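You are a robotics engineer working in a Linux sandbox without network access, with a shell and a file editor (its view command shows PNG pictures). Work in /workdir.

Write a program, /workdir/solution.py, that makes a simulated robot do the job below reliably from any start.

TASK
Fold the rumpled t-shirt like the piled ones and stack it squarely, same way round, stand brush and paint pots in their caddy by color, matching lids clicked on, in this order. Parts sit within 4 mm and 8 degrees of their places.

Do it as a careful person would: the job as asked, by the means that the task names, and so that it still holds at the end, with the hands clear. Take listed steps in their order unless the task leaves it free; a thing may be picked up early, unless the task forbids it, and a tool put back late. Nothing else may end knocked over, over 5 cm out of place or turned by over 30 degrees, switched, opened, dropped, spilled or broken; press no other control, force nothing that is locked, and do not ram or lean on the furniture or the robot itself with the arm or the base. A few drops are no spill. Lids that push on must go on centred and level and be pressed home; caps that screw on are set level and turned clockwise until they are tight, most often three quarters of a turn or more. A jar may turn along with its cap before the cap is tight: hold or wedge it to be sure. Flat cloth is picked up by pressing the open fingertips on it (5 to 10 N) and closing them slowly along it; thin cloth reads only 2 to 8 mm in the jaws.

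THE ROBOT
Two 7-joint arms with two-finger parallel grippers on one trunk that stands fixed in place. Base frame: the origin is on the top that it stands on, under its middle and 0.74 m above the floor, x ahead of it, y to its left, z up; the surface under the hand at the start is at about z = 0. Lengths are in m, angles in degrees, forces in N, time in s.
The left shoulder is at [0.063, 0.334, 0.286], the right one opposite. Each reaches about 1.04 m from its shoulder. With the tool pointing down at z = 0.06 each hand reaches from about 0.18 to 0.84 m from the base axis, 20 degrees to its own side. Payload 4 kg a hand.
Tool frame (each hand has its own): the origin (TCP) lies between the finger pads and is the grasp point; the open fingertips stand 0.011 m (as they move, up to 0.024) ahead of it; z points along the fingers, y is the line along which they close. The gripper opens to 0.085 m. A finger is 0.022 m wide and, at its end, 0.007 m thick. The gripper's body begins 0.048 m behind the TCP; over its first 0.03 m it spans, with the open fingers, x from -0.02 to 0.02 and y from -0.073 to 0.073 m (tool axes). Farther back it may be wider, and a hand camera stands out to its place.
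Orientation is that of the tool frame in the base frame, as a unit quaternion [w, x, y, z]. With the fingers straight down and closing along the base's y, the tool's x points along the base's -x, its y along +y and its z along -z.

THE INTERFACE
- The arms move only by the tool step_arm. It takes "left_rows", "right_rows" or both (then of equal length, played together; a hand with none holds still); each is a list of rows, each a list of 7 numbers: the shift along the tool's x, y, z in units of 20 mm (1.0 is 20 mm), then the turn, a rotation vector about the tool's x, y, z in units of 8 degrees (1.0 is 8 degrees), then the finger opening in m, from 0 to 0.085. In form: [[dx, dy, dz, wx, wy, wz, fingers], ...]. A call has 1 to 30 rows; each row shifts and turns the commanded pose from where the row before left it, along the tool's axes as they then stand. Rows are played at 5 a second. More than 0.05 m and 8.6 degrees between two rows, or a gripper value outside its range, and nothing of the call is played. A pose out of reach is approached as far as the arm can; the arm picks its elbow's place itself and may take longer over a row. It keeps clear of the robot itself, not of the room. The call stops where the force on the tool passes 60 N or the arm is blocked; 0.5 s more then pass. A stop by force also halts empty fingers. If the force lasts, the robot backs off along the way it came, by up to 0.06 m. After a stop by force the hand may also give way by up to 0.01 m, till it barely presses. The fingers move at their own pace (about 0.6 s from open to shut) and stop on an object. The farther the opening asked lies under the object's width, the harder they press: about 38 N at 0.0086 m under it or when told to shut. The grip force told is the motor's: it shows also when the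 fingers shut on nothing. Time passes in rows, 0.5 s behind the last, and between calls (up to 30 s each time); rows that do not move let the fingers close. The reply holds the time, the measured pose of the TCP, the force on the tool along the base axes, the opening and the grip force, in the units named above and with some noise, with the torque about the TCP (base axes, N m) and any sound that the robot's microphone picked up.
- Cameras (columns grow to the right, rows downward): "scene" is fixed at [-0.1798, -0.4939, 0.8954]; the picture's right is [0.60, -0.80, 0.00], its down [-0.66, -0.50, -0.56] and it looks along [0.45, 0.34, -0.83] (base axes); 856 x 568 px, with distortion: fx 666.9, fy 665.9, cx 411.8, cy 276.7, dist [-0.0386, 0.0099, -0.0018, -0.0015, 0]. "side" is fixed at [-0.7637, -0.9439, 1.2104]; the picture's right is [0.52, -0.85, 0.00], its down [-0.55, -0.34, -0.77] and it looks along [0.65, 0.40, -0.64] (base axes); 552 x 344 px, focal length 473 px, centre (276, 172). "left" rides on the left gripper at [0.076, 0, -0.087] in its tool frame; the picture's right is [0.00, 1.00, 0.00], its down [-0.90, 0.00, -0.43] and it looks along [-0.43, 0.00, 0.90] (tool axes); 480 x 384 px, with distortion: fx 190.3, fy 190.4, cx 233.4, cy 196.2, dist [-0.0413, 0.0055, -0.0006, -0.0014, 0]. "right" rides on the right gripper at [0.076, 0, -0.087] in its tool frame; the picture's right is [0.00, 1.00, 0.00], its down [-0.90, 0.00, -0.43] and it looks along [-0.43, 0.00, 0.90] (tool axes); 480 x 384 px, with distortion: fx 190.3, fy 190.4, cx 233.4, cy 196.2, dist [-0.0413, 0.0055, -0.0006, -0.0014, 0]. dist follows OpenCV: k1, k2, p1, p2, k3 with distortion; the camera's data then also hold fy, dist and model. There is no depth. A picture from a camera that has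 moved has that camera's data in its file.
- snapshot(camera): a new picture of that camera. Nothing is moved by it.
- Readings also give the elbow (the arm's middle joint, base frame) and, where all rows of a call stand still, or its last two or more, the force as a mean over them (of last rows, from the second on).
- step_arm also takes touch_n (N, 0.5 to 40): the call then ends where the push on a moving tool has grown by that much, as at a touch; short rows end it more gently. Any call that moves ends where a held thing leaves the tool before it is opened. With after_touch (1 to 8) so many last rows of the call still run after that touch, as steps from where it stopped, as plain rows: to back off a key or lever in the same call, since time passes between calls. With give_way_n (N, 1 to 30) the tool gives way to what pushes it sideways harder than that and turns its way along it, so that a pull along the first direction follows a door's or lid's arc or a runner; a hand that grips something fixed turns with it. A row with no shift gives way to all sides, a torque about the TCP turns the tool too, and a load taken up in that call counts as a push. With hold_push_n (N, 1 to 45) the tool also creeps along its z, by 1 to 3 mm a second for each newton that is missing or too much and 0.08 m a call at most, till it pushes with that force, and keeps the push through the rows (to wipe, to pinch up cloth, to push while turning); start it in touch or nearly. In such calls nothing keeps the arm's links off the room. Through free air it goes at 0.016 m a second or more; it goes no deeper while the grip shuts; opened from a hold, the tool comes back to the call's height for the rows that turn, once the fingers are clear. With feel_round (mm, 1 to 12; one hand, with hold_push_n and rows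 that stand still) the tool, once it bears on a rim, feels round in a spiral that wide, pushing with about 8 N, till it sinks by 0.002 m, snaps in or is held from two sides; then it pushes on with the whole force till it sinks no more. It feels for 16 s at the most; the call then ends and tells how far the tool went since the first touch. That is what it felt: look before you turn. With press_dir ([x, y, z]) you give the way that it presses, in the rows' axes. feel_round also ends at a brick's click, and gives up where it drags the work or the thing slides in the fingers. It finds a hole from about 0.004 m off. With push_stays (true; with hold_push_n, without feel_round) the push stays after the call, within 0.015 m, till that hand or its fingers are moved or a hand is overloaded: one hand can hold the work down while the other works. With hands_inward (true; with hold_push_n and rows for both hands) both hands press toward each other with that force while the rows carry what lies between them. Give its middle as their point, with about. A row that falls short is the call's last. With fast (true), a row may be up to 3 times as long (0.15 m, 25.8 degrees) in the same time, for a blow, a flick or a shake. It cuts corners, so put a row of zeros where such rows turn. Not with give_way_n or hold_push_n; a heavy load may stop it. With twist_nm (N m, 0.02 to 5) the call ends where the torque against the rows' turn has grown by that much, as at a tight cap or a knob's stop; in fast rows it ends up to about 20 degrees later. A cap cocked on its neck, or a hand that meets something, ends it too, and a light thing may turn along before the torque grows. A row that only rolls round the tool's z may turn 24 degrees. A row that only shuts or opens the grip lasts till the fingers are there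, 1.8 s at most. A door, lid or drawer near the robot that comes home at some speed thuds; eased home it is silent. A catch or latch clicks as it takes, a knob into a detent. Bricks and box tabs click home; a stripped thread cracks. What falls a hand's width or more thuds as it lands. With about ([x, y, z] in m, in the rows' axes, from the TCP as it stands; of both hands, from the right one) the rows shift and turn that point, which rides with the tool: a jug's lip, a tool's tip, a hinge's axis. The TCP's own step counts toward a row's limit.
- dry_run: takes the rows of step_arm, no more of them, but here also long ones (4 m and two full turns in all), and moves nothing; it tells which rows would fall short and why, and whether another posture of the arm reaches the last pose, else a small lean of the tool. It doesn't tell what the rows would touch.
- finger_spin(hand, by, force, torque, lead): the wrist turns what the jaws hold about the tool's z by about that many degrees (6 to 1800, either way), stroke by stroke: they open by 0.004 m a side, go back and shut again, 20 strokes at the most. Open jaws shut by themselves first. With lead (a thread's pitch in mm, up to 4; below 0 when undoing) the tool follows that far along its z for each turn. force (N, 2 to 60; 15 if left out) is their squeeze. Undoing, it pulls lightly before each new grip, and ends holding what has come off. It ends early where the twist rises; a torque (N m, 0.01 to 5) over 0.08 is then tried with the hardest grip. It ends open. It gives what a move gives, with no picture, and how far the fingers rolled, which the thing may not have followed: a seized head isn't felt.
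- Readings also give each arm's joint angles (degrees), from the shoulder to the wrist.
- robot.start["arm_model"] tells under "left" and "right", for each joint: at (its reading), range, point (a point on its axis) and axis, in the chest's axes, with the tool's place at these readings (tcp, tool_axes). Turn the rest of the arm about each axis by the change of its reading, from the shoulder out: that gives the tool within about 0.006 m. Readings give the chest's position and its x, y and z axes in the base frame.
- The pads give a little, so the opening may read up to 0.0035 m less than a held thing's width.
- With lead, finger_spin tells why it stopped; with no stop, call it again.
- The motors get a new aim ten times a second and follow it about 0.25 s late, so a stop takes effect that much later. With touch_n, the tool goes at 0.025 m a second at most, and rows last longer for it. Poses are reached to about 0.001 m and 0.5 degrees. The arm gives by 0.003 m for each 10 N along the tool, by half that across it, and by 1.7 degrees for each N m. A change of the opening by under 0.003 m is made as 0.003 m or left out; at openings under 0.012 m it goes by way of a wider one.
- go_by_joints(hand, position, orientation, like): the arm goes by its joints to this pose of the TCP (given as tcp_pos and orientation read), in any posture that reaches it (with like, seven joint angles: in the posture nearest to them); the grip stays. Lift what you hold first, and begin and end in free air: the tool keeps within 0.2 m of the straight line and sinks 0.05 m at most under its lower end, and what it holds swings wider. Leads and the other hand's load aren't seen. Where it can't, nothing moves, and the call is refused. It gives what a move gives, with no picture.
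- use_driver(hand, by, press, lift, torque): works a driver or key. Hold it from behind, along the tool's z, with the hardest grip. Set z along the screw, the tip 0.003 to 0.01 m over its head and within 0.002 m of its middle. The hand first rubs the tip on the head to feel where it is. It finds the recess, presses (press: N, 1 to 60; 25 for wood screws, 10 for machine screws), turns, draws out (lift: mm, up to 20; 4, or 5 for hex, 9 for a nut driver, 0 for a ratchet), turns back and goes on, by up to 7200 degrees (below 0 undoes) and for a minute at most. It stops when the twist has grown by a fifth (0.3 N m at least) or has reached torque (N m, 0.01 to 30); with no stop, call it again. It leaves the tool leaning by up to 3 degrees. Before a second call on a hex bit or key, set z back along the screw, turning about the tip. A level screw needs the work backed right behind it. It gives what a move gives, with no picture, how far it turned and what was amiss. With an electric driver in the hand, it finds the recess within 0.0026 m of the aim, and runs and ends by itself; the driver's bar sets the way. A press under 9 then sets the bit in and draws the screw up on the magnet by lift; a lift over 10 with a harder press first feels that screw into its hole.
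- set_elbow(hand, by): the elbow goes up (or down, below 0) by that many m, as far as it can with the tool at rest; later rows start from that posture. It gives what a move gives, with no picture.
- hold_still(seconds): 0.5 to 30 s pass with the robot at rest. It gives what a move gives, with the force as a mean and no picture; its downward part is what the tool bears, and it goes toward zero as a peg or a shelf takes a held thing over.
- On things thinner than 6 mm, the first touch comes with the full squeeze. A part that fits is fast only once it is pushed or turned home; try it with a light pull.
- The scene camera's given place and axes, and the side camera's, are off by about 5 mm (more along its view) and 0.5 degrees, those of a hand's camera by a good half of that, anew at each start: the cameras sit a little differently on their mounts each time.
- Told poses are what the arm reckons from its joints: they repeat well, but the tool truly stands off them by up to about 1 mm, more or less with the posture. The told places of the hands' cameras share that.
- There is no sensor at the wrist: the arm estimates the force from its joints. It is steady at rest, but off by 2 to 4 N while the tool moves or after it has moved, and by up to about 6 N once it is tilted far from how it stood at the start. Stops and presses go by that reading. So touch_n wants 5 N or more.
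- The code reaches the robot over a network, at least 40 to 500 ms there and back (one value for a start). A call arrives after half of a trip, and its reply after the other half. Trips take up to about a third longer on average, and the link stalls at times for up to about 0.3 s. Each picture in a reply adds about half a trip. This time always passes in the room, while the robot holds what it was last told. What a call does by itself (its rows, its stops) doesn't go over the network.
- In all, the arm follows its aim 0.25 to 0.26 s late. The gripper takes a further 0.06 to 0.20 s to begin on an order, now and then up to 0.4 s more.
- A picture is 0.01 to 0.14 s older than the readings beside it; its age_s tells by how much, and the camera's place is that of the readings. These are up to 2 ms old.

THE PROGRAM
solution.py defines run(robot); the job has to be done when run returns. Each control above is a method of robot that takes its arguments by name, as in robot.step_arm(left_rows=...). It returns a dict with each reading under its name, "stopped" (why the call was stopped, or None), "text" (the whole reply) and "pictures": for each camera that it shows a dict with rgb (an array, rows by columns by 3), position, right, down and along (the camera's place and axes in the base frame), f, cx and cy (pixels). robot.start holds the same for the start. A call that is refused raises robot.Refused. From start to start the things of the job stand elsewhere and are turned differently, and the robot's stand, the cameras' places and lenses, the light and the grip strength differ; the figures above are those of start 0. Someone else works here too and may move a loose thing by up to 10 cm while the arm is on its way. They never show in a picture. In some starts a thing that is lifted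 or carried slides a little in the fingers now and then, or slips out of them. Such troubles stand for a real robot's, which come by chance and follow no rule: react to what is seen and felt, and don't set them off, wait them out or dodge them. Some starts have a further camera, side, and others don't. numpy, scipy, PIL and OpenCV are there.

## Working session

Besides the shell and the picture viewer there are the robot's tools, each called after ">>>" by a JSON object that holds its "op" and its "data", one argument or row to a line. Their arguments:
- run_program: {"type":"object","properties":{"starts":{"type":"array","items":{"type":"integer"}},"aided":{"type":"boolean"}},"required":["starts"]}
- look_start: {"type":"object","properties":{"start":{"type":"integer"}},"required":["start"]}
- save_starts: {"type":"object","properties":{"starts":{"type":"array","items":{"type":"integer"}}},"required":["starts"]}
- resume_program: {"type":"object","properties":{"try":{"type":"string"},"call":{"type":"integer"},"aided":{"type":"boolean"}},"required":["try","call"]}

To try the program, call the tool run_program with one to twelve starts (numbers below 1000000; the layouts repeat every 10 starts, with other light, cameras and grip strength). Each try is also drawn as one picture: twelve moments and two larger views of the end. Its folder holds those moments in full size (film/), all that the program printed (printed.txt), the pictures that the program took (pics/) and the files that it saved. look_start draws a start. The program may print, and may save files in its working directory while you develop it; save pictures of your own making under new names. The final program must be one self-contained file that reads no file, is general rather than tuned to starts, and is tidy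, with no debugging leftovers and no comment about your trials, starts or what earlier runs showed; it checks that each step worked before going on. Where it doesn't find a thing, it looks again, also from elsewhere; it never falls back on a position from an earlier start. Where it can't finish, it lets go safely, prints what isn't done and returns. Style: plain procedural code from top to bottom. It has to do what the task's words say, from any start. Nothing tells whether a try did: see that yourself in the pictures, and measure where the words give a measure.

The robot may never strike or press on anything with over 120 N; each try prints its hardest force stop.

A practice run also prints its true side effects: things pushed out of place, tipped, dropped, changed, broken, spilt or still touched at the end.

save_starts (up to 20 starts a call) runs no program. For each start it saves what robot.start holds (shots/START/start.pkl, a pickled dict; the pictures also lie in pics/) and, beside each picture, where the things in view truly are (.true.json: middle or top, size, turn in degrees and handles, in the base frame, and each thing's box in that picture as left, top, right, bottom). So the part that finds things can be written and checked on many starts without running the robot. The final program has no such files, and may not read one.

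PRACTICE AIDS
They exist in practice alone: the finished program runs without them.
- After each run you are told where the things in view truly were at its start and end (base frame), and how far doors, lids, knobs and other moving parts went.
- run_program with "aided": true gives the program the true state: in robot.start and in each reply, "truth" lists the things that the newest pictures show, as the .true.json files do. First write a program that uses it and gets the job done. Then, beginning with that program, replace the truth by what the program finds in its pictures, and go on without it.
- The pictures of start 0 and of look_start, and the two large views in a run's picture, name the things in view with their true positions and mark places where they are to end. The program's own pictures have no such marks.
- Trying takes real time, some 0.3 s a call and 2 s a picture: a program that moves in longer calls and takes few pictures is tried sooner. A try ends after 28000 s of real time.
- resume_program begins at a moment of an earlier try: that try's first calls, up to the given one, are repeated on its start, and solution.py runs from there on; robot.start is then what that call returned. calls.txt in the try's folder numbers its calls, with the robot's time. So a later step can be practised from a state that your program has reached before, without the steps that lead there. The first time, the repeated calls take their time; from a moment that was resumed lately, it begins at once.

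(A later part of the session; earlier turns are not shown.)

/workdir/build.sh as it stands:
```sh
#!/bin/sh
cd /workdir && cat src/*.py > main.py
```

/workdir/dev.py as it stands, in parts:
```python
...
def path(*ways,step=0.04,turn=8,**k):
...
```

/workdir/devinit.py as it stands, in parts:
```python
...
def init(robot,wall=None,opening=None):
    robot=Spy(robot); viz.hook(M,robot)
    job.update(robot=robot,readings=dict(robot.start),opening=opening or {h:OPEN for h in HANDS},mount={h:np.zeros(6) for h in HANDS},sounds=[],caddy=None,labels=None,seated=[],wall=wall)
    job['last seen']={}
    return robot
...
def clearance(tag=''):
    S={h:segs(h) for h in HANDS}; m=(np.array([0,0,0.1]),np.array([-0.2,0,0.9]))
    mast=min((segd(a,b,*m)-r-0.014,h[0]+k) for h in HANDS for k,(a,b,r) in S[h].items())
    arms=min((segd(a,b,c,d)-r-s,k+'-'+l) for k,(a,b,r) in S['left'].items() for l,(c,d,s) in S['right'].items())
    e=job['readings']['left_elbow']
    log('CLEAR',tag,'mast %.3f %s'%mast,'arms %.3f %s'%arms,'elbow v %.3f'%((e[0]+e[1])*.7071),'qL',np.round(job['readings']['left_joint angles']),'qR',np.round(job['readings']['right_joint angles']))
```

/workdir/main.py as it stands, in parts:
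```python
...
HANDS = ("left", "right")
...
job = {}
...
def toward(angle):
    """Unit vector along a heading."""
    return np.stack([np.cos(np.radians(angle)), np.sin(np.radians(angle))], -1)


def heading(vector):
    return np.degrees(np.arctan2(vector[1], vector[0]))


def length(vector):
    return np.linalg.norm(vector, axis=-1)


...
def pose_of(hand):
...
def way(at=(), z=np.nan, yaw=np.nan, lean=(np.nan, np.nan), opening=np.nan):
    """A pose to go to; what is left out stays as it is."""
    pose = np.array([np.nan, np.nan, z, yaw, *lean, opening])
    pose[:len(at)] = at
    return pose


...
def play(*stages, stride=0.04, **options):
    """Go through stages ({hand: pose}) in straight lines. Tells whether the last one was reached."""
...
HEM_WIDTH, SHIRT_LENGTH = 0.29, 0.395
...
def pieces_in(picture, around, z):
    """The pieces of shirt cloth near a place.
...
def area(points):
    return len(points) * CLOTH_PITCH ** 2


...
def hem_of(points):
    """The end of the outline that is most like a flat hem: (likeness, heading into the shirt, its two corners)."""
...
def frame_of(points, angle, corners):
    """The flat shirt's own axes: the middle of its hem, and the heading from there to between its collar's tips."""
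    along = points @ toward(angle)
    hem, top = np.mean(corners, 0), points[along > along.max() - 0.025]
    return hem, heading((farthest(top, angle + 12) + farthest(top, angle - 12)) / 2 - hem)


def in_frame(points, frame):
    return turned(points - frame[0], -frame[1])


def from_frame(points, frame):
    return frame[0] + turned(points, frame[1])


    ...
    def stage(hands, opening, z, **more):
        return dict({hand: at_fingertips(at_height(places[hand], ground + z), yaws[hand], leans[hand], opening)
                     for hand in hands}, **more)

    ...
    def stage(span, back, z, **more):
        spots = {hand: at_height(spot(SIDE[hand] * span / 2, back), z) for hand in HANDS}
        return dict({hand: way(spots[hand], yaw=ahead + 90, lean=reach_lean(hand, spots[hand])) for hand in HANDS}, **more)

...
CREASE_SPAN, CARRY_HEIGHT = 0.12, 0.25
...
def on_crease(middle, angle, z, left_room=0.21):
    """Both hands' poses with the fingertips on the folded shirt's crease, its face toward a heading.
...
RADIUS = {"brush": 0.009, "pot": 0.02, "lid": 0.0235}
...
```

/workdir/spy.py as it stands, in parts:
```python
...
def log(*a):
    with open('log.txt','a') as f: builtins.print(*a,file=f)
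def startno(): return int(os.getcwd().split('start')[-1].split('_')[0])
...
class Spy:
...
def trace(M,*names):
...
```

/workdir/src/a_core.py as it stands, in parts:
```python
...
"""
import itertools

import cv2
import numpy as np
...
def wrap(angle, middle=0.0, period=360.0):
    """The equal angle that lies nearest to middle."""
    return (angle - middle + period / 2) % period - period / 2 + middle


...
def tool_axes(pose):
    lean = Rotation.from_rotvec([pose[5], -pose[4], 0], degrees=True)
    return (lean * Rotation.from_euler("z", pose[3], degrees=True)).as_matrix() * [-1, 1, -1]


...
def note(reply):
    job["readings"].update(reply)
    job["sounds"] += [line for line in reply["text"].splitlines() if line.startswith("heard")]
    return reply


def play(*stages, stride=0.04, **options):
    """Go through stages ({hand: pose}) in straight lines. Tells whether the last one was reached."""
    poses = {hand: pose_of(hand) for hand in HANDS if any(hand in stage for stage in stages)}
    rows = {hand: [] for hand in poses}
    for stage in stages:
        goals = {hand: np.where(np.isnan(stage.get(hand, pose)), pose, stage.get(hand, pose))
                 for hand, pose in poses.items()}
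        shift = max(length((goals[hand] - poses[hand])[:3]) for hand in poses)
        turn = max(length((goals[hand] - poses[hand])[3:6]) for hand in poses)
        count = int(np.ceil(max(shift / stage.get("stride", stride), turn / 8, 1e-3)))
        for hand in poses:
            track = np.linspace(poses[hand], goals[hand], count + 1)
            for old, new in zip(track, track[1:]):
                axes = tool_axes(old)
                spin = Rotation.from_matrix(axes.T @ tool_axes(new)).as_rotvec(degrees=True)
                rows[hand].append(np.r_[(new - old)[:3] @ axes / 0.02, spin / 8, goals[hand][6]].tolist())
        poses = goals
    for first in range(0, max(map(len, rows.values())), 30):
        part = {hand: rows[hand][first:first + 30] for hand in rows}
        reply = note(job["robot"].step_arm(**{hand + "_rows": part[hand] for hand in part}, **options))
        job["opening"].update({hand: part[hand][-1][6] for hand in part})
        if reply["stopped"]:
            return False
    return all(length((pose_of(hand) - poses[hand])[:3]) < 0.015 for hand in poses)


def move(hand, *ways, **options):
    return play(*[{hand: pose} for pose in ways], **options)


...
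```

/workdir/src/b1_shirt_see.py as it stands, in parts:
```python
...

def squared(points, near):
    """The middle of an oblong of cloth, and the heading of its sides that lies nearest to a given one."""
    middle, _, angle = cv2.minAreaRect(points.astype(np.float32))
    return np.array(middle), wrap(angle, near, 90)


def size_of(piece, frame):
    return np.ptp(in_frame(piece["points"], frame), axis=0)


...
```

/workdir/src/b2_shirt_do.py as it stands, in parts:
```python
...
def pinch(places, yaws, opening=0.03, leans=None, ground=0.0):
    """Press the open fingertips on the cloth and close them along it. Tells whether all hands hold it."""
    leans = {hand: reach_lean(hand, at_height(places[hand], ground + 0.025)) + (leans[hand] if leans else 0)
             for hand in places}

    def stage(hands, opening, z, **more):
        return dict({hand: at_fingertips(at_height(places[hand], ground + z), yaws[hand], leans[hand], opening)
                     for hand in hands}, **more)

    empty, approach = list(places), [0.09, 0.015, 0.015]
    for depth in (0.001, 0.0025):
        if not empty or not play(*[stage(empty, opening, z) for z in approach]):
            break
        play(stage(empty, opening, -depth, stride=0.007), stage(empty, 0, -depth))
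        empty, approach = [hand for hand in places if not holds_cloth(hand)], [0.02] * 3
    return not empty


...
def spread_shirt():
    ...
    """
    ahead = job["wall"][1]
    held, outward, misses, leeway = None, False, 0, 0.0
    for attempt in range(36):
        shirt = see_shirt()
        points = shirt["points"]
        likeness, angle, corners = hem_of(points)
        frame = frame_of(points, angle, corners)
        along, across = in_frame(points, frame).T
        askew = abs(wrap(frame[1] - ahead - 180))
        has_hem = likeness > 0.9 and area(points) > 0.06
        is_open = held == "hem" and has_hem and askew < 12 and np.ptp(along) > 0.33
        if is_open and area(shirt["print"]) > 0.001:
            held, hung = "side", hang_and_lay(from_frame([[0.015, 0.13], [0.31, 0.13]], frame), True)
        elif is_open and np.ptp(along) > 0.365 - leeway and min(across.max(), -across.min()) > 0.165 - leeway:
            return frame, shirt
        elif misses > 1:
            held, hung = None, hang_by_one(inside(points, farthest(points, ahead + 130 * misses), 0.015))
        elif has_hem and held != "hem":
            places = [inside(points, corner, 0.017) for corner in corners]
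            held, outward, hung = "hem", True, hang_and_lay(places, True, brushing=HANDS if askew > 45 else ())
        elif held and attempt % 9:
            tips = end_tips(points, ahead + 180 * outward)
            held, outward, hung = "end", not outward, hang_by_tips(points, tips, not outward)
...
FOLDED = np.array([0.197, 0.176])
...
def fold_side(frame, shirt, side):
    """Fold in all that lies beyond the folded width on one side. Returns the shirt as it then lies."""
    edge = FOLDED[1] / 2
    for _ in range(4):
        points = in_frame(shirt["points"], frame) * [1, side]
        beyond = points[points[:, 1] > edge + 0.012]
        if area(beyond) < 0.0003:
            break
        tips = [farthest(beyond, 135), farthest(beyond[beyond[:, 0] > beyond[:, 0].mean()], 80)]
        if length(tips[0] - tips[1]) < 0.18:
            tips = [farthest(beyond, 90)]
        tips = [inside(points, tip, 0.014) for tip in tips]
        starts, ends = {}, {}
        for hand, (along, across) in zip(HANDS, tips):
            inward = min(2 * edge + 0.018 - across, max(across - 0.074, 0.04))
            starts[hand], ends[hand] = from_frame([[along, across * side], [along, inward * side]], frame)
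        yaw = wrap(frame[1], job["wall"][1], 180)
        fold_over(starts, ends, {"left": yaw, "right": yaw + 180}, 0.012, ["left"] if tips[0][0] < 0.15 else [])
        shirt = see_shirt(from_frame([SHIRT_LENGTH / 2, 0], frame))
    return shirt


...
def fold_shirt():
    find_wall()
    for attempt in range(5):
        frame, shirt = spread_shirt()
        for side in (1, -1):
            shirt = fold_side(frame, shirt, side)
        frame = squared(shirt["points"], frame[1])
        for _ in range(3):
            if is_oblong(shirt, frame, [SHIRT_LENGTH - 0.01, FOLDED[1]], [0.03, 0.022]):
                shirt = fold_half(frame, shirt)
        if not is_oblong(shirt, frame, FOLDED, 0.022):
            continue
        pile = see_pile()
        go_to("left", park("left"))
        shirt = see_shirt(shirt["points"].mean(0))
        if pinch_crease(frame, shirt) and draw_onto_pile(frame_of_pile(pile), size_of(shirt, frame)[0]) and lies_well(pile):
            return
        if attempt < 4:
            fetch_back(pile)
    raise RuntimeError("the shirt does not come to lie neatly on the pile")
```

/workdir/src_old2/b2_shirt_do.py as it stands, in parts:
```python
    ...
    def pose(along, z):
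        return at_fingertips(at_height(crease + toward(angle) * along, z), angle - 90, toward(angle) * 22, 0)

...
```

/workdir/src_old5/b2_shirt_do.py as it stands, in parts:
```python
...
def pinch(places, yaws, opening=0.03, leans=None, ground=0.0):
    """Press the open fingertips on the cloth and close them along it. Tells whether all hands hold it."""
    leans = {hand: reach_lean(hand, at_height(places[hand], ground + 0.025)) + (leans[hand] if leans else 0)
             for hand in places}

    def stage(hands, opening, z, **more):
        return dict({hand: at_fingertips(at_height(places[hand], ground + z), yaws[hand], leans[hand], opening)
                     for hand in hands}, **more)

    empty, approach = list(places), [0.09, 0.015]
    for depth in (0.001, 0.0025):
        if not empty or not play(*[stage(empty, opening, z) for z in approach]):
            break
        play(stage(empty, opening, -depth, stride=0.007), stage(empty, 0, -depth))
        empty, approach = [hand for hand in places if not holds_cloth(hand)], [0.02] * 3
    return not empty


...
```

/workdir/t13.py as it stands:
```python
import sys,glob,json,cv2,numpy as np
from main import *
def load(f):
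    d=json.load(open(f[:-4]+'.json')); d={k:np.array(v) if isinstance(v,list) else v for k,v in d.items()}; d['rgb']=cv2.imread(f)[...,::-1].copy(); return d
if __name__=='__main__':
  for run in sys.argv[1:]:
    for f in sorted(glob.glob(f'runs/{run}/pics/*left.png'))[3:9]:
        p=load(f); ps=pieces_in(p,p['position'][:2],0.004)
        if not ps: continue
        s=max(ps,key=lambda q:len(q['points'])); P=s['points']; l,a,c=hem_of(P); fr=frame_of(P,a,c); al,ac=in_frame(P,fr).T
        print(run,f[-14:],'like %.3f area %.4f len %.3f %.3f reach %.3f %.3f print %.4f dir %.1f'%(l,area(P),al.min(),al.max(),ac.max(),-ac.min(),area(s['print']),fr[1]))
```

View /workdir/v/a.png

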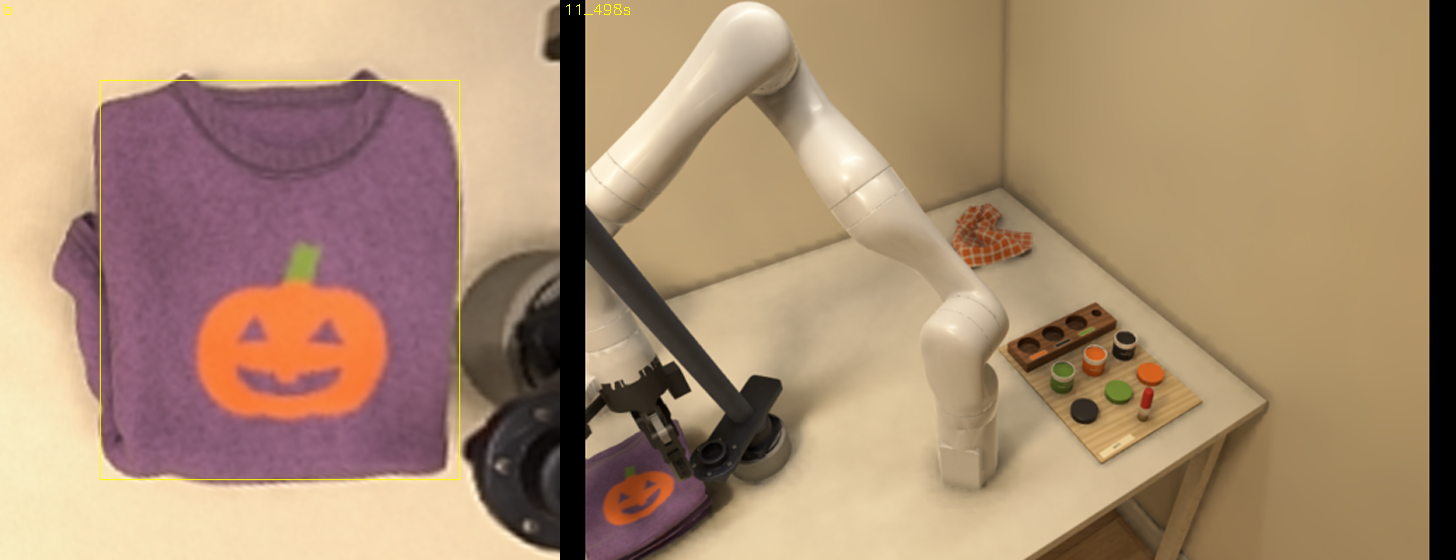

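```bash
cd /workdir; grep -h "STOP" runs/0[34]*/log.txt | grep -v "touch " | sed 's/.*STOP //' | sed 's/[0-9]\+/N/g' | cut -c1-150 | sort | uniq -c | sort -rn | head -20; grep -l "left the\|leaves" runs/*/log.txt | head; grep -h -B2 -A1 "left the" runs/0[34]*/log.txt | cut -c1-300 | head -30
```

```text
      2 stopped in row N (right hand): the held thing left the tool 
      2 stopped in row N (right hand): the arm was blocked (hand on the other arm) ['left SHORT: row N (row N: the arm would meet the other arm; short by N.N 
      2 stopped in row N (left hand): the held thing left the tool 
      1 stopped in row N (left hand): the arm was blocked (upper arm on something outside) ['the left upper arm leant on something, up to N N']
      1 stopped in row N (left hand): the arm was blocked (hand on the other arm) 
      1 stopped in row N (left hand): the arm was blocked (arm near the other arm) 
runs/015_start6/log.txt
runs/017_start1/log.txt
runs/019_start2/log.txt
runs/021_start9/log.txt
runs/027_start42/log.txt
runs/027_start45/log.txt
runs/027_start48/log.txt
runs/027_start49/log.txt
runs/037_start74/log.txt
runs/039_start91/log.txt
#70 t=202.6 rt=1418 {'touch_n': 5} l[0.2626, 0.0625, 0.4205] F[1.8, -2.7, -0.9] o=0.0048/27.8 q3=7 ev=0.28 r[0.5269, -0.2019, 0.4188] F[-2.2, 5.1, 0.7] o=0.0036/5.8 q3=-13 ev=-0.05 STOP stopped in row 4 (right hand): touch 
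#71 t=203.9 rt=1426 {'touch_n': 5} l[0.2595, 0.065, 0.42] F[4.0, -4.0, -1.6] o=0.0048/27.6 q3=6 ev=0.28 r[0.5295, -0.2041, 0.4196] F[-3.9, 6.1, -0.9] o=0.0036/5.8 q3=-13 ev=-0.05 STOP stopped in row 4 (left hand): touch 
#72 t=205.2 rt=1437 {'touch_n': 5} l[0.2501, 0.0752, 0.4201] F[-0.5, -0.4, -0.3] o=0.0048/28.0 q3=6 ev=0.28 r[0.543, -0.2183, 0.4187] F[0.6, 1.2, -0.8] o=0.0/21.9 q3=-12 ev=-0.04 STOP stopped in row 4 (right hand): the held thing left the tool 
#73 t=206.0 rt=1441 {'touch_n': 5} l[0.2506, 0.0743, 0.4198] F[-0.9, -0.2, -0.7] o=0.0048/28.1 q3=6 ev=0.28 r[0.541, -0.2152, 0.4201] F[1.0, 2.3, -0.3] o=0.0/22.9 q3=-12 ev=-0.05  
--
#151 t=428.9 rt=3310  l[0.3306, 0.0093, 0.4153] F[-1.6, -0.3, -1.0] o=0.0039/6.7 q3=24 ev=0.24 r[0.4795, -0.1464, 0.4164] F[0.8, 0.7, -1.0] o=0.0036/7.9 q3=22 ev=-0.04  
#152 t=432.6 rt=3336 {'touch_n': 5.5} l[0.2848, 0.0574, 0.4188] F[1.3, -2.0, -0.2] o=0.0039/6.7 q3=22 ev=0.26 r[0.5249, -0.1926, 0.4187] F[-3.0, 2.1, 0.7] o=0.0036/8.2 q3=23 ev=-0.02 STOP stopped in row 16 (right hand): touch 
#153 t=434.4 rt=3348 {'touch_n': 5.5} l[0.267, 0.0746, 0.4199] F[0.0, -0.5, 0.8] o=0.0/22.3 q3=20 ev=0.27 r[0.5414, -0.2105, 0.4202] F[-0.3, -0.2, -2.9] o=0.0036/7.8 q3=23 ev=-0.01 STOP stopped in row 6 (left hand): the held thing left the tool 
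#154 t=436.6 rt=3357  l[0.2667, 0.0748, 0.4798] F[-0.2, -0.1, -1.0] o=0.03/0.0 q3=20 ev=0.27  
--
#170 t=505.2 rt=3798  l[0.3055, 0.0348, 0.417] F[-1.1, -0.5, 0.7] o=0.0032/4.7 q3=41 ev=0.23 r[0.4988, -0.1616, 0.4176] F[-0.3, -2.1, -2.5] o=0.0041/10.2 q3=-10 ev=-0.05  
#171 t=508.1 rt=3827 {'touch_n': 5.5} l[0.2756, 0.0628, 0.4195] F[1.9, -3.7, 1.8] o=0.0029/4.5 q3=38 ev=0.26 r[0.5312, -0.1905, 0.4179] F[-3.5, 1.6, -1.5] o=0.0035/9.9 q3=-12 ev=-0.04 STOP stopped in row 11 (right hand): touch 
#172 t=509.3 rt=3844 {'touch_n': 5.5} l[0.2627, 0.0757, 0.4192] F[-0.8, -1.9, 0.5] o=0.0/22.6 q3=37 ev=0.27 r[0.5437, -0.2049, 0.4202] F[-0.5, -0.5, -1.0] o=0.0035/9.8 q3=-11 ev=-0.04 STOP stopped in row 5 (left hand): the held thing left the tool 
#173 t=511.7 rt=3873  l[0.2624, 0.0765, 0.4796] F[-2.2, 0.4, 2.1] o=0.0299/0.1 q3=37 ev=0.27  
--
#115 t=251.2 rt=1177  r[0.4144, -0.5572, 0.0559] F[0.2, 0.0, 1.4] o=0.04/23.7 q3=-44 ev=-0.28  
TAKE pot 1 -> [0.0003 0.     0.0059]
#116 t=252.4 rt=1179  r[0.4152, -0.5245, 0.1006] F[-1.4, -0.3, -0.1] o=0.0/17.9 q3=-49 ev=-0.27 STOP stopped in row 4 (right hand): the held thing left the tool 
#117 t=253.6 rt=1181  r[0.4151, -0.5249, 0.1004] F[-0.8, -0.3, -0.5] o=0.0508/0.1 q3=-49 ev=-0.27  
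```

```bash
cd /workdir; cat > solution.py <<'EOF'
import sys; sys.path.insert(0,'/workdir')
from devinit import *
def run(robot):
    robot=init(robot,wall=(0.478,44),opening={h:0.035 for h in HANDS})
    log('START',robot.start['text']); clearance()
    fr=(np.array([-0.11823434,0.12539902]),54.3236)
    def over_pile(path):
        return [on_crease(from_frame([along, aside * np.clip(along / 0.1 + 0.5, 0, 1)], fr), fr[1], z, 0.28) for along, z in path]
    leans = sum(pose[4:6] for pose in on_crease(from_frame([0.035, 0], fr), fr[1], 0.1).values())
    aside = 0.001 * max(leans @ toward(fr[1] - 90) - 10, 0)
    gap = [on_crease(np.array([0.13, 0.07]), 45, CARRY_HEIGHT), on_crease(np.array([0.02, 0.16]), (45 + fr[1]) / 2, CARRY_HEIGHT)]
    draw = over_pile([(0.085, 0.19), (0.035, 0.165), (-0.005, 0.12)])
    for stride in (0.03,0.015,0.015):
        reached = np.argmin([length((stage["right"] - pose_of("right"))[:3]) for stage in gap + draw])
        ok=play(*(gap + draw)[reached::-1], stride=stride); log('RES',stride,reached,ok,job['readings']['text']); clearance()
        if ok: break
EOF
```

```text
(no output)
```

>>> {"op": "resume_program", "data": {
  "try": "047_start127",
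  "call": 183
}}

```text
start 127: the program ran to its end; ended at 505 s after 3 calls; force stops 0; side effects: none; picture: runs/049_start127/film.png
truly, at the start (base frame, m): purple t-shirt middle [0.069, -0.169, 0.032], its own corners (two of the hem, then the upper outer ends) [[0.023, -0.251, 0.004], [0.091, -0.201, 0.001], [0.172, -0.167, 0.003], [-0.018, -0.134, 0.009]], the middle of its top edge [0.094, -0.082, 0.01], 22% lying open; orange paint pot middle [0.293, -0.506, 0.028], turned -45.0 degrees; black paint pot middle [0.344, -0.556, 0.028], turned -45.0 degrees; green paint pot middle [0.243, -0.455, 0.028], turned -45.0 degrees; stencil brush middle [0.202, -0.598, 0.042], turned -45.0 degrees; orange pot lid middle [0.299, -0.607, 0.012], turned -45.0 degrees; black pot lid middle [0.192, -0.5, 0.012], turned -45.0 degrees; green pot lid middle [0.245, -0.554, 0.012], turned -45.0 degrees; paint board middle [0.286, -0.513, 0.003], turned -45.0 degrees; orange napkin middle [0.666, -0.219, 0.014], its own corners [[0.731, -0.228, 0.001], [0.711, -0.136, 0.004], [0.562, -0.237, 0.001], [0.702, -0.329, 0.001]], 34% lying open
truly, at the end (base frame, m): purple t-shirt middle [-0.125, 0.12, 0.055], its own corners (two of the hem, then the upper outer ends) [[-0.126, 0.194, 0.051], [-0.032, 0.144, 0.046], [-0.1, 0.135, 0.06], [-0.125, 0.175, 0.066]], the middle of its top edge [-0.061, 0.204, 0.042], 28% lying open; orange paint pot middle [0.293, -0.506, 0.028], turned -45.0 degrees; black paint pot middle [0.344, -0.556, 0.028], turned -45.0 degrees; green paint pot middle [0.243, -0.455, 0.028], turned -45.0 degrees; stencil brush middle [0.202, -0.598, 0.042], turned -45.0 degrees; orange pot lid middle [0.299, -0.607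, 0.012], turned -45.0 degrees; black pot lid middle [0.192, -0.5, 0.012], turned -45.0 degrees; green pot lid middle [0.245, -0.554, 0.012], turned -45.0 degrees; folded purple t-shirt middle [-0.121, 0.128, 0.03], turned -36.0 degrees; folded purple t-shirt middle [-0.124, 0.138, 0.01], turned -39.0 degrees
```

```bash
cd /workdir; cut -c1-500 runs/049_start127/log.txt | grep -v "^chest\|torque\|orientation\|gripper_force\|^time"
```

```text
START time_s: 495.4
left_tcp_pos: [-0.2291, 0.0918, 0.1469]
left_wrist_force: [0.2, -1.5, 0.5]
left_opening: 0.0352
left_joint angles: [20.4, -58.5, -95.7, 104.6, -36.0, 68.3, 101.9]
left_elbow: [-0.2748, 0.4679, 0.5]
right_tcp_pos: [-0.1174, 0.0215, 0.1416]
right_wrist_force: [0.3, -1.5, -2.1]
right_opening: 0.0352
right_joint angles: [73.1, 42.2, -51.4, 100.1, 16.6, 60.6, 16.6]
right_elbow: [0.149, -0.065, 0.6011]
left joints allow a turn about the tool's z of: [130.0, -310.0]
right joints allow a turn about the tool's z of: [60.0, -70.0]
CLEAR  mast 0.014 rhand arms 0.024 hand-cam elbow v 0.137 qL [ 20. -58. -96. 105. -36.  68. 102.] qR [ 73.  42. -51. 100.  17.  61.  17.]
#1 t=497.0 rt=2  l[-0.2108, 0.115, 0.1457] F[0.0, -1.4, 0.6] o=0.0352/0.1 q3=-95 ev=0.16 r[-0.1152, 0.0247, 0.1423] F[0.7, -1.8, -1.7] o=0.0352/0.1 q3=-51 ev=0.06  ["right SHORT: row 1 (row 1: the arm would meet the robot's body; short by 0.023 m and 3.0 degrees)"]
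RES 0.03 4 False time_s: 497.0
left_tcp_pos: [-0.2108, 0.115, 0.1457]
left_wrist_force: [0.0, -1.4, 0.6]
left_opening: 0.0352
left_joint angles: [23.7, -55.4, -94.6, 110.5, -36.5, 65.9, 103.4]
left_elbow: [-0.256, 0.4818, 0.5192]
right_tcp_pos: [-0.1152, 0.0247, 0.1423]
right_wrist_force: [0.7, -1.8, -1.7]
right_opening: 0.0352
right_joint angles: [73.1, 42.0, -51.2, 99.9, 16.9, 60.7, 16.6]
right_elbow: [0.1479, -0.0671, 0.6021]
right hand out of reach, approached as far as the arm can: row 1 (row 1: the arm would meet the robot's body; short by 0.023 m and 3.0 degrees)
left joints allow a turn about the tool's z of: [130.0, -310.0]
right joints allow a turn about the tool's z of: [60.0, -70.0]
CLEAR  mast 0.015 rhand arms 0.017 hand-cam elbow v 0.160 qL [ 24. -55. -95. 110. -36.  66. 103.] qR [ 73.  42. -51. 100.  17.  61.  17.]
#2 t=503.6 rt=8  l[0.0481, 0.1384, 0.2755] F[-0.6, 1.2, -0.1] o=0.0352/0.1 q3=-46 ev=0.30 r[0.1447, 0.0504, 0.2757] F[0.4, -1.6, -1.2] o=0.0352/0.2 q3=-66 ev=-0.07  
#3 t=504.8 rt=9  l[0.0822, 0.1124, 0.2756] F[0.4, 0.4, -1.1] o=0.0352/0.0 q3=-43 ev=0.29 r[0.1769, 0.0222, 0.275] F[-1.0, -1.9, -0.9] o=0.0352/0.2 q3=-68 ev=-0.09  
RES 0.015 4 True time_s: 504.8
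left_tcp_pos: [0.0822, 0.1124, 0.2756]
left_wrist_force: [0.4, 0.4, -1.1]
left_opening: 0.0352
left_joint angles: [48.7, -15.6, -43.2, 123.5, 5.6, 64.9, 125.7]
left_elbow: [-0.012, 0.4231, 0.69]
right_tcp_pos: [0.1769, 0.0222, 0.275]
right_wrist_force: [-1.0, -1.9, -0.9]
right_opening: 0.0352
right_joint angles: [7.6, 18.9, -67.8, 104.7, 6.0, 61.4, 59.0]
right_elbow: [0.191, -0.3222, 0.6861]
left joints allow a turn about the tool's z of: [60.0, -310.0]
right joints allow a turn about the tool's z of: [250.0, -180.0]
CLEAR  mast 0.108 lhand arms 0.035 hand-cam elbow v 0.291 qL [ 49. -16. -43. 124.   6.  65. 126.] qR [  8.  19. -68. 105.   6.  61.  59.]
```

```bash
cd /workdir; grep -h "SHORT" runs/*/log.txt | grep -v "'by'" | grep -v "l\[.* r\[" | sed 's/F\[[^]]*\]//' | cut -c1-330 | tail -8; echo; grep -h "SHORT" runs/0[234]*/log.txt | grep -v "'by'" | grep "l\[.* r\[" | sed 's/.*ev=[-0-9.]* //' | cut -c1-220 | tail -22
```

```text
#92 t=203.8 rt=1417  l[-0.0731, 0.1889, 0.2862]  o=0.0804/0.0 q3=-5 ev=0.39  ['left SHORT: row 1 (row 1: the arm would meet the other arm; short by 0.036 m and 7.0 degrees)']
#97 t=207.2 rt=1424  r[-0.1191, 0.0415, 0.1836]  o=0.03/0.1 q3=-48 ev=0.03  ["right SHORT: row 1 (row 1: the arm would meet the robot's body; short by 0.038 m and 7.0 degrees)"]
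#98 t=208.2 rt=1426  l[-0.0703, 0.1907, 0.2908]  o=0.0833/0.1 q3=-5 ev=0.39  ['left SHORT: row 1 (row 1: the arm would meet the other arm; short by 0.004 m and 1.0 degrees)']
#103 t=212.0 rt=1432  r[-0.1198, 0.0466, 0.1856]  o=0.03/0.1 q3=-36 ev=-0.00  ["right SHORT: row 1 (row 1: the arm would meet the robot's body; short by 0.038 m and 7.0 degrees)"]
#104 t=212.8 rt=1433  l[-0.0698, 0.1905, 0.2907]  o=0.0833/0.1 q3=-5 ev=0.39  ['left SHORT: row 1 (row 1: the arm would meet the other arm; short by 0.031 m and 7.0 degrees)']
#59 t=184.3 rt=2317 {'touch_n': 6} l[-0.1182, 0.3128, 0.1831]  o=0.0077/28.7 q3=-80 ev=0.31 STOP stopped in row 12 (left hand): touch ['left SHORT: row 11 (row 11: the arm would meet the other arm; short by 0.004 m and 0.0 degrees)']
#62 t=188.0 rt=2428 {'touch_n': 6} r[-0.0043, 0.254, 0.2366]  o=0.0065/31.7 q3=-41 ev=0.00  ['right SHORT: row 1 (row 1: the arm would meet the other arm; short by 0.003 m and 0.0 degrees)']
#63 t=188.9 rt=2450 {'touch_n': 6} r[-0.0043, 0.2541, 0.2366]  o=0.0065/32.0 q3=-41 ev=0.00  ['right SHORT: row 1 (row 1: the arm would meet the other arm; short by 0.005 m and 0.0 degrees)']

 ["left SHORT: row 1 (row 1: the arm would meet the robot's body; short by 0.014 m and 1.0 degrees)"]
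 ['left SHORT: row 2 (row 2: the arm would meet the other arm; short by 0.018 m and 7.0 degrees)']
 ['left SHORT: row 2 (row 2: the arm would meet the other arm; short by 0.008 m and 3.0 degrees)']
 ['left SHORT: row 2 (row 2: the arm would meet the other arm; short by 0.005 m and 2.0 degrees)']
 ["right SHORT: row 11 (row 11: the arm would meet the robot's body; short by 0.014 m and 2.0 degrees)"]
 ["right SHORT: row 3 (row 3: the arm would meet the robot's body; short by 0.003 m and 0.0 degrees)"]
STOP stopped in row 5 (right hand): the arm was blocked (hand on the other arm) ['left SHORT: row 5 (row 5: the arm would meet the other arm; short by 0.02 m and 0.0 degrees)']
 ['left SHORT: row 1 (row 1: the arm would meet the other arm; short by 0.008 m and 1.0 degrees)', "right SHORT: row 1 (row 1: the arm would meet the robot's body; short by 0.038 m and 7.0 degrees)"]
 ['left SHORT: row 1 (row 1: the arm would meet the other arm; short by 0.023 m and 5.0 degrees)', "right SHORT: row 1 (row 1: the arm would meet the robot's body; short by 0.038 m and 7.0 degrees)"]
STOP stopped in row 1 (right hand): the arm was blocked (hand on the other arm) ['left SHORT: row 1 (row 1: the arm would meet the other arm; short by 0.016 m and 3.0 degrees)', "right SHORT: row 1 (row 1: the arm would 
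 ['left SHORT: row 1 (row 1: the arm would meet the other arm; short by 0.02 m and 5.0 degrees)', "right SHORT: row 1 (row 1: the arm would meet the robot's body; short by 0.038 m and 7.0 degrees)"]
 ['right SHORT: row 3 (row 3: the arm would meet the other arm; short by 0.012 m and 0.0 degrees)']
 ['right SHORT: row 1 (row 1: the arm would meet the other arm; short by 0.011 m and 0.0 degrees)']
 ['right SHORT: row 9 (row 9: the arm would meet the other arm; short by 0.007 m and 2.0 degrees)']
 ['right SHORT: row 7 (row 7: the arm would meet the other arm; short by 0.005 m and 1.0 degrees)']
 ['right SHORT: row 8 (row 8: the arm would meet the other arm; short by 0.005 m and 1.0 degrees)']
 ["left SHORT: row 7 (row 7: the arm would meet the robot's body; short by 0.004 m and 1.0 degrees)"]
 ["left SHORT: row 7 (row 7: the arm would meet the robot's body; short by 0.005 m and 1.0 degrees)"]
 ["left SHORT: row 7 (row 7: the arm would meet the robot's body; short by 0.004 m and 1.0 degrees)"]
 ["left SHORT: row 19 (row 19: the arm would meet the robot's body; short by 0.013 m and 0.0 degrees)"]
 ["left SHORT: row 19 (row 19: the arm would meet the robot's body; short by 0.011 m and 0.0 degrees)"]
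 ["right SHORT: row 1 (row 1: the arm would meet the robot's body; short by 0.023 m and 3.0 degrees)"]
```

```bash
cd /workdir; for f in $(grep -l "left the tool" runs/0[2-4]*/log.txt); do grep -H -B2 -A6 "right hand): the held thing left" $f | grep -v "l\[" | sed 's/F\[[^]]*\]//; s/q3.*ev=[-0-9.]*//; s/runs.//; s/.log.txt//' | cut -c1-200; done; grep -H "AFTER_SLIDE" runs/039*/log.txt runs/045*/log.txt | awk '{print $1,$2,$(NF-0)}' | sed 's/runs.//; s/.log.txt.AFTER_SLIDE//' | tr '\n' ';' | cut -c1-2600
```

```text
021_start9-#36 snap left
021_start9-MAP 5
021_start9-TRUTH {'centre': [0.375, 0.042, 0.015], 'top_z': 0.06, 'lies_open': 0.4}
027_start45-#273 t=713.5 rt=3663 {'touch_n': 9} r[0.3647, -0.4351, 0.0553]  o=0.0563/0.1   
027_start45-#274 t=715.2 rt=3666  r[0.3649, -0.4351, 0.0564]  o=0.039/39.9   
027_start45:#275 t=716.6 rt=3668  r[0.3716, -0.3686, 0.0999]  o=0.0/27.7  STOP stopped in row 5 (right hand): the held thing left the tool 
027_start45-#276 t=717.8 rt=3670  r[0.3715, -0.3686, 0.1]  o=0.0515/0.1   
027_start45-#277 t=718.6 rt=3671  r[0.3716, -0.3684, 0.1348]  o=0.0515/0.1   
027_start45-#278 t=719.5 rt=3672  r[0.4178, -0.4039, 0.1701]  o=0.0515/0.0   
027_start45-#279 snap right
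027_start45-IS_SEATED pot 0 -> False
027_start45-#280 t=721.0 rt=3674  r[0.4016, -0.3487, 0.1344]  o=0.0515/0.2   
037_start74-#74 t=208.9 rt=1458  r[0.5408, -0.2161, 0.4805]  o=0.03/0.1   
037_start74-#75 t=210.7 rt=1490  r[0.4935, -0.3248, 0.301]  o=0.03/0.1   
045_start104-#115 t=251.2 rt=1177  r[0.4144, -0.5572, 0.0559]  o=0.04/23.7   
045_start104-TAKE pot 1 -> [0.0003 0.     0.0059]
045_start104:#116 t=252.4 rt=1179  r[0.4152, -0.5245, 0.1006]  o=0.0/17.9  STOP stopped in row 4 (right hand): the held thing left the tool 
045_start104-#117 t=253.6 rt=1181  r[0.4151, -0.5249, 0.1004]  o=0.0508/0.1   
045_start104-#118 t=254.4 rt=1182  r[0.4146, -0.5242, 0.1353]  o=0.0508/0.0   
045_start104-PUT_BACK pot 1 [0.0003 0.     0.0059] -> None
045_start104-#119 t=255.6 rt=1183  r[0.4133, -0.4781, 0.1702]  o=0.0508/0.1   
045_start104-#120 snap right
045_start104-IS_SEATED pot 1 -> False
039_start91 brush 0.0058];039_start91 pot ];039_start91 pot 0.0052];039_start91 pot ];039_start92 brush 0.0062];039_start92 pot 0.0059];039_start92 pot 0.0057];039_start92 pot 0.0073];039_start93 brush 0.0068];039_start93 pot 0.0057];039_start93 pot 0.0065];039_start93 pot ];039_start94 brush 0.0055];039_start94 pot 0.0056];039_start94 pot 0.0047];039_start94 pot 0.0048];039_start95 brush 0.0048];039_start95 pot ];039_start95 pot 0.0059];039_start95 pot ];039_start96 brush 0.0062];039_start96 pot 0.0058];039_start96 pot 0.0048];039_start96 pot 0.0045];039_start97 brush 0.0046];039_start97 pot 0.0046];039_start97 pot 0.0056];039_start97 pot 0.0067];039_start99 brush 0.0059];039_start99 pot 0.0066];039_start99 pot 0.0049];039_start99 pot 0.0077];045_start100 brush 0.0046];045_start100 pot 0.0059];045_start100 pot 0.0038];045_start100 pot 0.0055];045_start101 brush 0.0057];045_start101 pot 0.0063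];045_start101 pot 0.0044];045_start101 pot 0.006];045_start102 brush 0.0063];045_start102 pot 0.0046];045_start102 pot 0.0053];045_start102 pot 0.0068];045_start103 brush 0.0039];045_start103 pot 0.0052];045_start103 pot 0.0048];045_start103 pot 0.0051];045_start104 brush 0.0048];045_start104 pot 0.0036];045_start104 pot 0.0057];045_start104 pot 0.0045];045_start105 brush 0.0068];045_start105 pot 0.0095];045_start105 pot 0.0063];045_start105 pot 0.0061];045_start108 brush ];045_start108 pot 0.0051];045_start108 pot 0.0074];045_start108 pot 0.007];045_start110 brush 0.0063];045_start110 pot 0.0045];045_start110 pot 0.0056];045_start110 pot 0.0055];045_start111 brush 0.0057];045_start111 pot 0.0058];045_start111 pot 0.0054];045_start111 pot 0.0071];045_start118 brush 0.0057];045_start118 pot 0.0069];045_start118 pot 0.0046];045_start118 pot 0.0053];
```

```bash
cd /workdir; for f in $(grep -l "left the tool" runs/*/log.txt); do echo "$f $(grep -c 'left the tool' $f)"; done | tr '\n' ';'; echo; grep -c "^TAKE" runs/*/log.txt | grep -v ":0" | awk -F: '{s+=$2;n++} END {print n" runs, takes "s}'; grep -H "PUT_BACK\|IS_SEATED.*False\|PRESS_LID" runs/*/log.txt | cut -c1-120; grep -h "heard" runs/*/log.txt | grep -o "heard: [a-z ]*" | sort | uniq -c; grep -H "thud" runs/*/log.txt | cut -c1-200 | head
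```

```text
runs/015_start6/log.txt 1;runs/017_start1/log.txt 1;runs/019_start2/log.txt 1;runs/021_start9/log.txt 1;runs/027_start42/log.txt 1;runs/027_start45/log.txt 1;runs/027_start48/log.txt 1;runs/027_start49/log.txt 1;runs/037_start74/log.txt 1;runs/039_start91/log.txt 1;runs/045_start101/log.txt 1;runs/045_start104/log.txt 1;
35 runs, takes 202
runs/016_start1/log.txt:IS_SEATED pot 0 -> False
runs/016_start1/log.txt:IS_SEATED pot 0 -> False
runs/016_start1/log.txt:IS_SEATED pot 0 -> False
runs/016_start1/log.txt:IS_SEATED pot 0 -> False
runs/016_start1/log.txt:IS_SEATED pot 0 -> False
runs/016_start1/log.txt:IS_SEATED pot 0 -> False
runs/016_start2/log.txt:IS_SEATED brush 3 -> False
runs/016_start2/log.txt:IS_SEATED brush 3 -> False
runs/016_start2/log.txt:IS_SEATED brush 3 -> False
runs/016_start2/log.txt:IS_SEATED brush 3 -> False
runs/016_start2/log.txt:IS_SEATED brush 3 -> False
runs/016_start2/log.txt:IS_SEATED brush 3 -> False
runs/016_start4/log.txt:IS_SEATED brush 3 -> False
runs/016_start4/log.txt:IS_SEATED brush 3 -> False
runs/016_start4/log.txt:IS_SEATED brush 3 -> False
runs/016_start4/log.txt:IS_SEATED brush 3 -> False
runs/016_start4/log.txt:IS_SEATED brush 3 -> False
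runs/016_start5/log.txt:PUT_BACK pot 0 [ 0.0109 -0.     -0.0051] -> None
runs/016_start5/log.txt:IS_SEATED pot 0 -> False
runs/017_start1/log.txt:PUT_BACK pot 0 [ 0.     -0.      0.0063] -> None
runs/017_start1/log.txt:IS_SEATED pot 0 -> False
runs/017_start2/log.txt:IS_SEATED pot 0 -> False
runs/017_start4/log.txt:IS_SEATED pot 0 -> False
runs/018_start2/log.txt:IS_SEATED pot 0 -> False
runs/018_start5/log.txt:PUT_BACK pot 0 [ 0.0004 -0.      0.0063] -> None
runs/018_start6/log.txt:IS_SEATED pot 0 -> False
runs/019_start2/log.txt:PUT_BACK pot 0 [0.0006 0.     0.0062] -> None
runs/019_start2/log.txt:IS_SEATED pot 0 -> False
runs/027_start45/log.txt:IS_SEATED pot 0 -> False
runs/045_start104/log.txt:PUT_BACK pot 1 [0.0003 0.     0.0059] -> None
runs/045_start104/log.txt:IS_SEATED pot 1 -> False
     90 heard: snap
```

```bash
cd /workdir; python - <<'EOF'
p='src/a_core.py'; s=open(p).read()
old=s[s.index('def play('):s.index('def move(')]
new='''def row_between(old, new, opening):
    axes = tool_axes(old)
    spin = Rotation.from_matrix(axes.T @ tool_axes(new)).as_rotvec(degrees=True)
    return np.r_[(new - old)[:3] @ axes / 0.02, spin / 8, opening].tolist()


def play(*stages, stride=0.04, **options):
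    """Go through stages ({hand: pose}) in straight lines. Tells whether the last one was reached.

    Close to the robot's body a long row may fall short, which ends the call; the rest then goes in shorter rows.
    """
    hands = [hand for hand in HANDS if any(hand in stage for stage in stages)]
    poses = {hand: pose_of(hand) for hand in hands}
    rows, filled, stage_of_row = {hand: [] for hand in hands}, [], []
    for stage in stages:
        goals = {hand: np.where(np.isnan(stage.get(hand, pose)), pose, stage.get(hand, pose))
                 for hand, pose in poses.items()}
        shift = max(length((goals[hand] - poses[hand])[:3]) for hand in hands)
        turn = max(length((goals[hand] - poses[hand])[3:6]) for hand in hands)
        count = int(np.ceil(max(shift / stage.get("stride", stride), turn / 8, 1e-3)))
        for hand in hands:
            track = np.linspace(poses[hand], goals[hand], count + 1)
            rows[hand] += [row_between(old, new, goals[hand][6]) for old, new in zip(track, track[1:])]
        stage_of_row += [len(filled)] * count
        filled.append({**stage, **goals})
        poses = goals
    for first in range(0, len(stage_of_row), 30):
        part = {hand + "_rows": rows[hand][first:first + 30] for hand in hands}
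        reply = note(job["robot"].step_arm(**part, **options))
        short = re.search(r"out of reach.*?row (\\d+)", reply["text"])
        reached = stage_of_row[:first + (int(short[1]) if short else 30)][-1]
        job["opening"].update({hand: filled[reached][hand][6] for hand in hands})
        if reply["stopped"]:
            return False
        if short and stride > 0.01:
            return play(*filled[reached:], stride=stride / 2, **options)
        if short:
            break
    return all(length((pose_of(hand) - poses[hand])[:3]) < 0.015 for hand in hands)


'''
s=s.replace(old,new).replace("import itertools\n","import itertools\nimport re\n")
open(p,'w').write(s)

p='src/b2_shirt_do.py'; s=open(p).read()
s=s.replace("list(places), [0.09, 0.015, 0.015]","list(places), [0.09, 0.015]")
s=s.replace('''        beyond = points[points[:, 1] > edge + 0.012]
''','''        body = points[(abs(points[:, 0] - 0.18) < 0.05) & (points[:, 1] > 0)]
        beyond = points[points[:, 1] > np.clip(area(body) / 0.1, edge, edge + 0.018) + 0.012]
''')
s=s.replace('''            inward = min(2 * edge + 0.018 - across, max(across - 0.074, 0.04))
''','''            # The hem is folded a little narrower than the shoulders, so that it hides under them in the end.
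            inward = min(2 * edge + (0.008 if along < 0.15 else 0.016) - across, max(across - 0.074, 0.04))
''')
s=s.replace('''        elif is_open and np.ptp(along) > 0.365 - leeway and min(across.max(), -across.min()) > 0.165 - leeway:
''','''        elif is_open and tucked < leeway:
''')
s=s.replace('''        is_open = held == "hem"''','''        tucked = max(0.345 - np.ptp(along), 0.165 - across.max(), 0.165 + across.min(),
                     (np.ptp(across[along > along.max() - 0.02]) - 0.155) / 4)
        is_open = held == "hem"''')
s=s.replace("[SHIRT_LENGTH - 0.01, FOLDED[1]], [0.03, 0.022]","[SHIRT_LENGTH - 0.015, FOLDED[1]], [0.035, 0.022]")
open(p,'w').write(s)
EOF
./build.sh; cat > t21.py <<'EOF'
import sys,glob,numpy as np
from t13 import *
for run in sorted(glob.glob('runs/047_*')+glob.glob('runs/045_*')):
    for f in sorted(glob.glob(f'{run}/pics/*left.png'))[4:]:
        p=load(f)
        if p['position'][0]<0.1: continue
        ps=[q for q in pieces_in(p,p['position'][:2],0.004) if q['points'].mean(0)[0]>0.1]
        if not ps: continue
        s=max(ps,key=lambda q:len(q['points'])); P=s['points']
        if area(P)<0.09: continue
        l,a,c=hem_of(P); fr=frame_of(P,a,c); al,ac=in_frame(P,fr).T
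        if l>0.9 and abs(wrap(fr[1]-225))<12 and np.ptp(al)>0.33:
            print(run[5:],f[-12:-9],'len %.3f reach %.3f %.3f top %.3f print %.4f'%(np.ptp(al),ac.max(),-ac.min(),np.ptp(ac[al>al.max()-0.02]),area(s['print'])))
EOF
python t21.py
```

```text
045_start100 030 len 0.369 reach 0.189 0.200 top 0.164 print 0.0000
045_start101 032 len 0.371 reach 0.187 0.180 top 0.156 print 0.0000
045_start101 263 len 0.357 reach 0.185 0.189 top 0.159 print 0.0027
045_start101 279 len 0.364 reach 0.217 0.192 top 0.166 print 0.0000
045_start102 038 len 0.378 reach 0.186 0.185 top 0.164 print 0.0000
045_start103 031 len 0.375 reach 0.184 0.196 top 0.159 print 0.0000
045_start104 030 len 0.381 reach 0.187 0.194 top 0.173 print 0.0000
045_start105 030 len 0.376 reach 0.221 0.190 top 0.173 print 0.0000
045_start108 030 len 0.384 reach 0.188 0.190 top 0.164 print 0.0000
045_start110 030 len 0.374 reach 0.186 0.194 top 0.163 print 0.0000
045_start111 032 len 0.386 reach 0.225 0.193 top 0.159 print 0.0000
045_start118 031 len 0.372 reach 0.184 0.191 top 0.170 print 0.0000
047_start120 031 len 0.371 reach 0.187 0.197 top 0.164 print 0.0000
047_start121 031 len 0.374 reach 0.191 0.180 top 0.166 print 0.0000
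047_start122 032 len 0.370 reach 0.189 0.192 top 0.168 print 0.0000
047_start123 030 len 0.378 reach 0.183 0.194 top 0.164 print 0.0000
047_start124 032 len 0.363 reach 0.178 0.194 top 0.159 print 0.0000
047_start124 054 len 0.357 reach 0.190 0.173 top 0.159 print 0.0000
047_start124 066 len 0.366 reach 0.197 0.203 top 0.156 print 0.0000
047_start124 075 len 0.356 reach 0.193 0.174 top 0.161 print 0.0000
047_start124 087 len 0.365 reach 0.199 0.208 top 0.158 print 0.0000
047_start124 096 len 0.353 reach 0.189 0.179 top 0.161 print 0.0000
047_start125 032 len 0.370 reach 0.187 0.179 top 0.170 print 0.0000
047_start126 030 len 0.377 reach 0.172 0.197 top 0.164 print 0.0000
047_start127 032 len 0.382 reach 0.190 0.206 top 0.166 print 0.0000
047_start127 186 len 0.381 reach 0.191 0.182 top 0.156 print 0.0000
047_start128 030 len 0.376 reach 0.190 0.202 top 0.161 print 0.0000
047_start128 175 len 0.375 reach 0.192 0.178 top 0.173 print 0.0032
047_start128 213 len 0.387 reach 0.180 0.162 top 0.140 print 0.0000
047_start128 232 len 0.379 reach 0.193 0.190 top 0.156 print 0.0000
047_start129 037 len 0.368 reach 0.186 0.174 top 0.168 print 0.0000
047_start131 030 len 0.379 reach 0.186 0.190 top 0.170 print 0.0000
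047_start137 038 len 0.372 reach 0.181 0.185 top 0.163 print 0.0000
```

```bash
cd /workdir; python - <<'EOF'
p='src/b2_shirt_do.py'; s=open(p).read()
s=s.replace('''        along, across = in_frame(points, frame).T
        askew''','''        askew''')
s=s.replace('''        tucked = max(0.345 - np.ptp(along), 0.165 - across.max(), 0.165 + across.min(),
                     (np.ptp(across[along > along.max() - 0.02]) - 0.155) / 4)
''','')
s=s.replace("askew < 12 and np.ptp(along) > 0.33","askew < 12 and size_of(shirt, frame)[0] > 0.33")
s=s.replace("elif is_open and tucked < leeway:","elif is_open and tucked_under(points, frame) < leeway:")
open(p,'w').write(s)
p='src/b1_shirt_see.py'; s=open(p).read()
s=s.replace('''def squared(points, near):''','''def tucked_under(points, frame):
    """How far the flat shirt's hem, a sleeve or its collar is turned under, beyond what does no harm."""
    along, across = in_frame(points, frame).T
    top_width = np.ptp(across[along > along.max() - 0.02])
    return max(0.345 - np.ptp(along), 0.165 - across.max(), 0.165 + across.min(), (top_width - 0.19) / 5)


def squared(points, near):''')
open(p,'w').write(s)
EOF
./build.sh; cat > paint.py <<'EOF'
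import sys; sys.path.insert(0,'/workdir')
from devinit import *
trace(M,'is_seated','after_slide','find_thing','take','target_for','calibrate_camera','put_back','press_lid')
def dropper(thing,f):
    real=M.carry; done=[]
    def carry(kind,number,held,target):
        if (kind,number)!=thing or done: return real(kind,number,held,target)
        done.append(1); mv=M.move
        def move(hand,up,over,**k):
            M.move=mv; now=pose_of(hand); mid=over.copy()
            for i in (0,1,3,4,5): mid[i]=now[i]+f*(over[i]-now[i])
            nxt=mid.copy(); nxt[:2]+=toward(heading(over[:2]-now[:2]))*0.012; nxt[6]=2*RADIUS[kind]+0.012
            mv(hand,up,mid,nxt,**k); log('DROPPED',thing,f,mid[:2],'goal',over[:2]); mv(hand,way(opening=0.06)); job['opening'][hand]=0.06
            return False
        M.move=move
        return real(kind,number,held,target)
    M.carry=carry
def run(robot):
    robot=Spy(robot); M.fold_shirt=lambda: move('left',way((0.25,0.3),z=0.3,yaw=135))
    VARY(startno()); M.run(robot)
EOF
cat paint.py - > solution.py <<'EOF'
def VARY(n):
    dropper(*[(('pot',1),0.5),(('pot',1),0.65),(('pot',1),0.78),(('pot',1),0.88),(('brush',3),0.15),(('brush',3),0.5),(('brush',3),0.75),(('brush',3),0.92),(('lid',1),0.3),(('lid',1),0.62),(('lid',1),0.78),(('lid',1),0.88)][n-140])
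EOF
```

```text
(no output)
```

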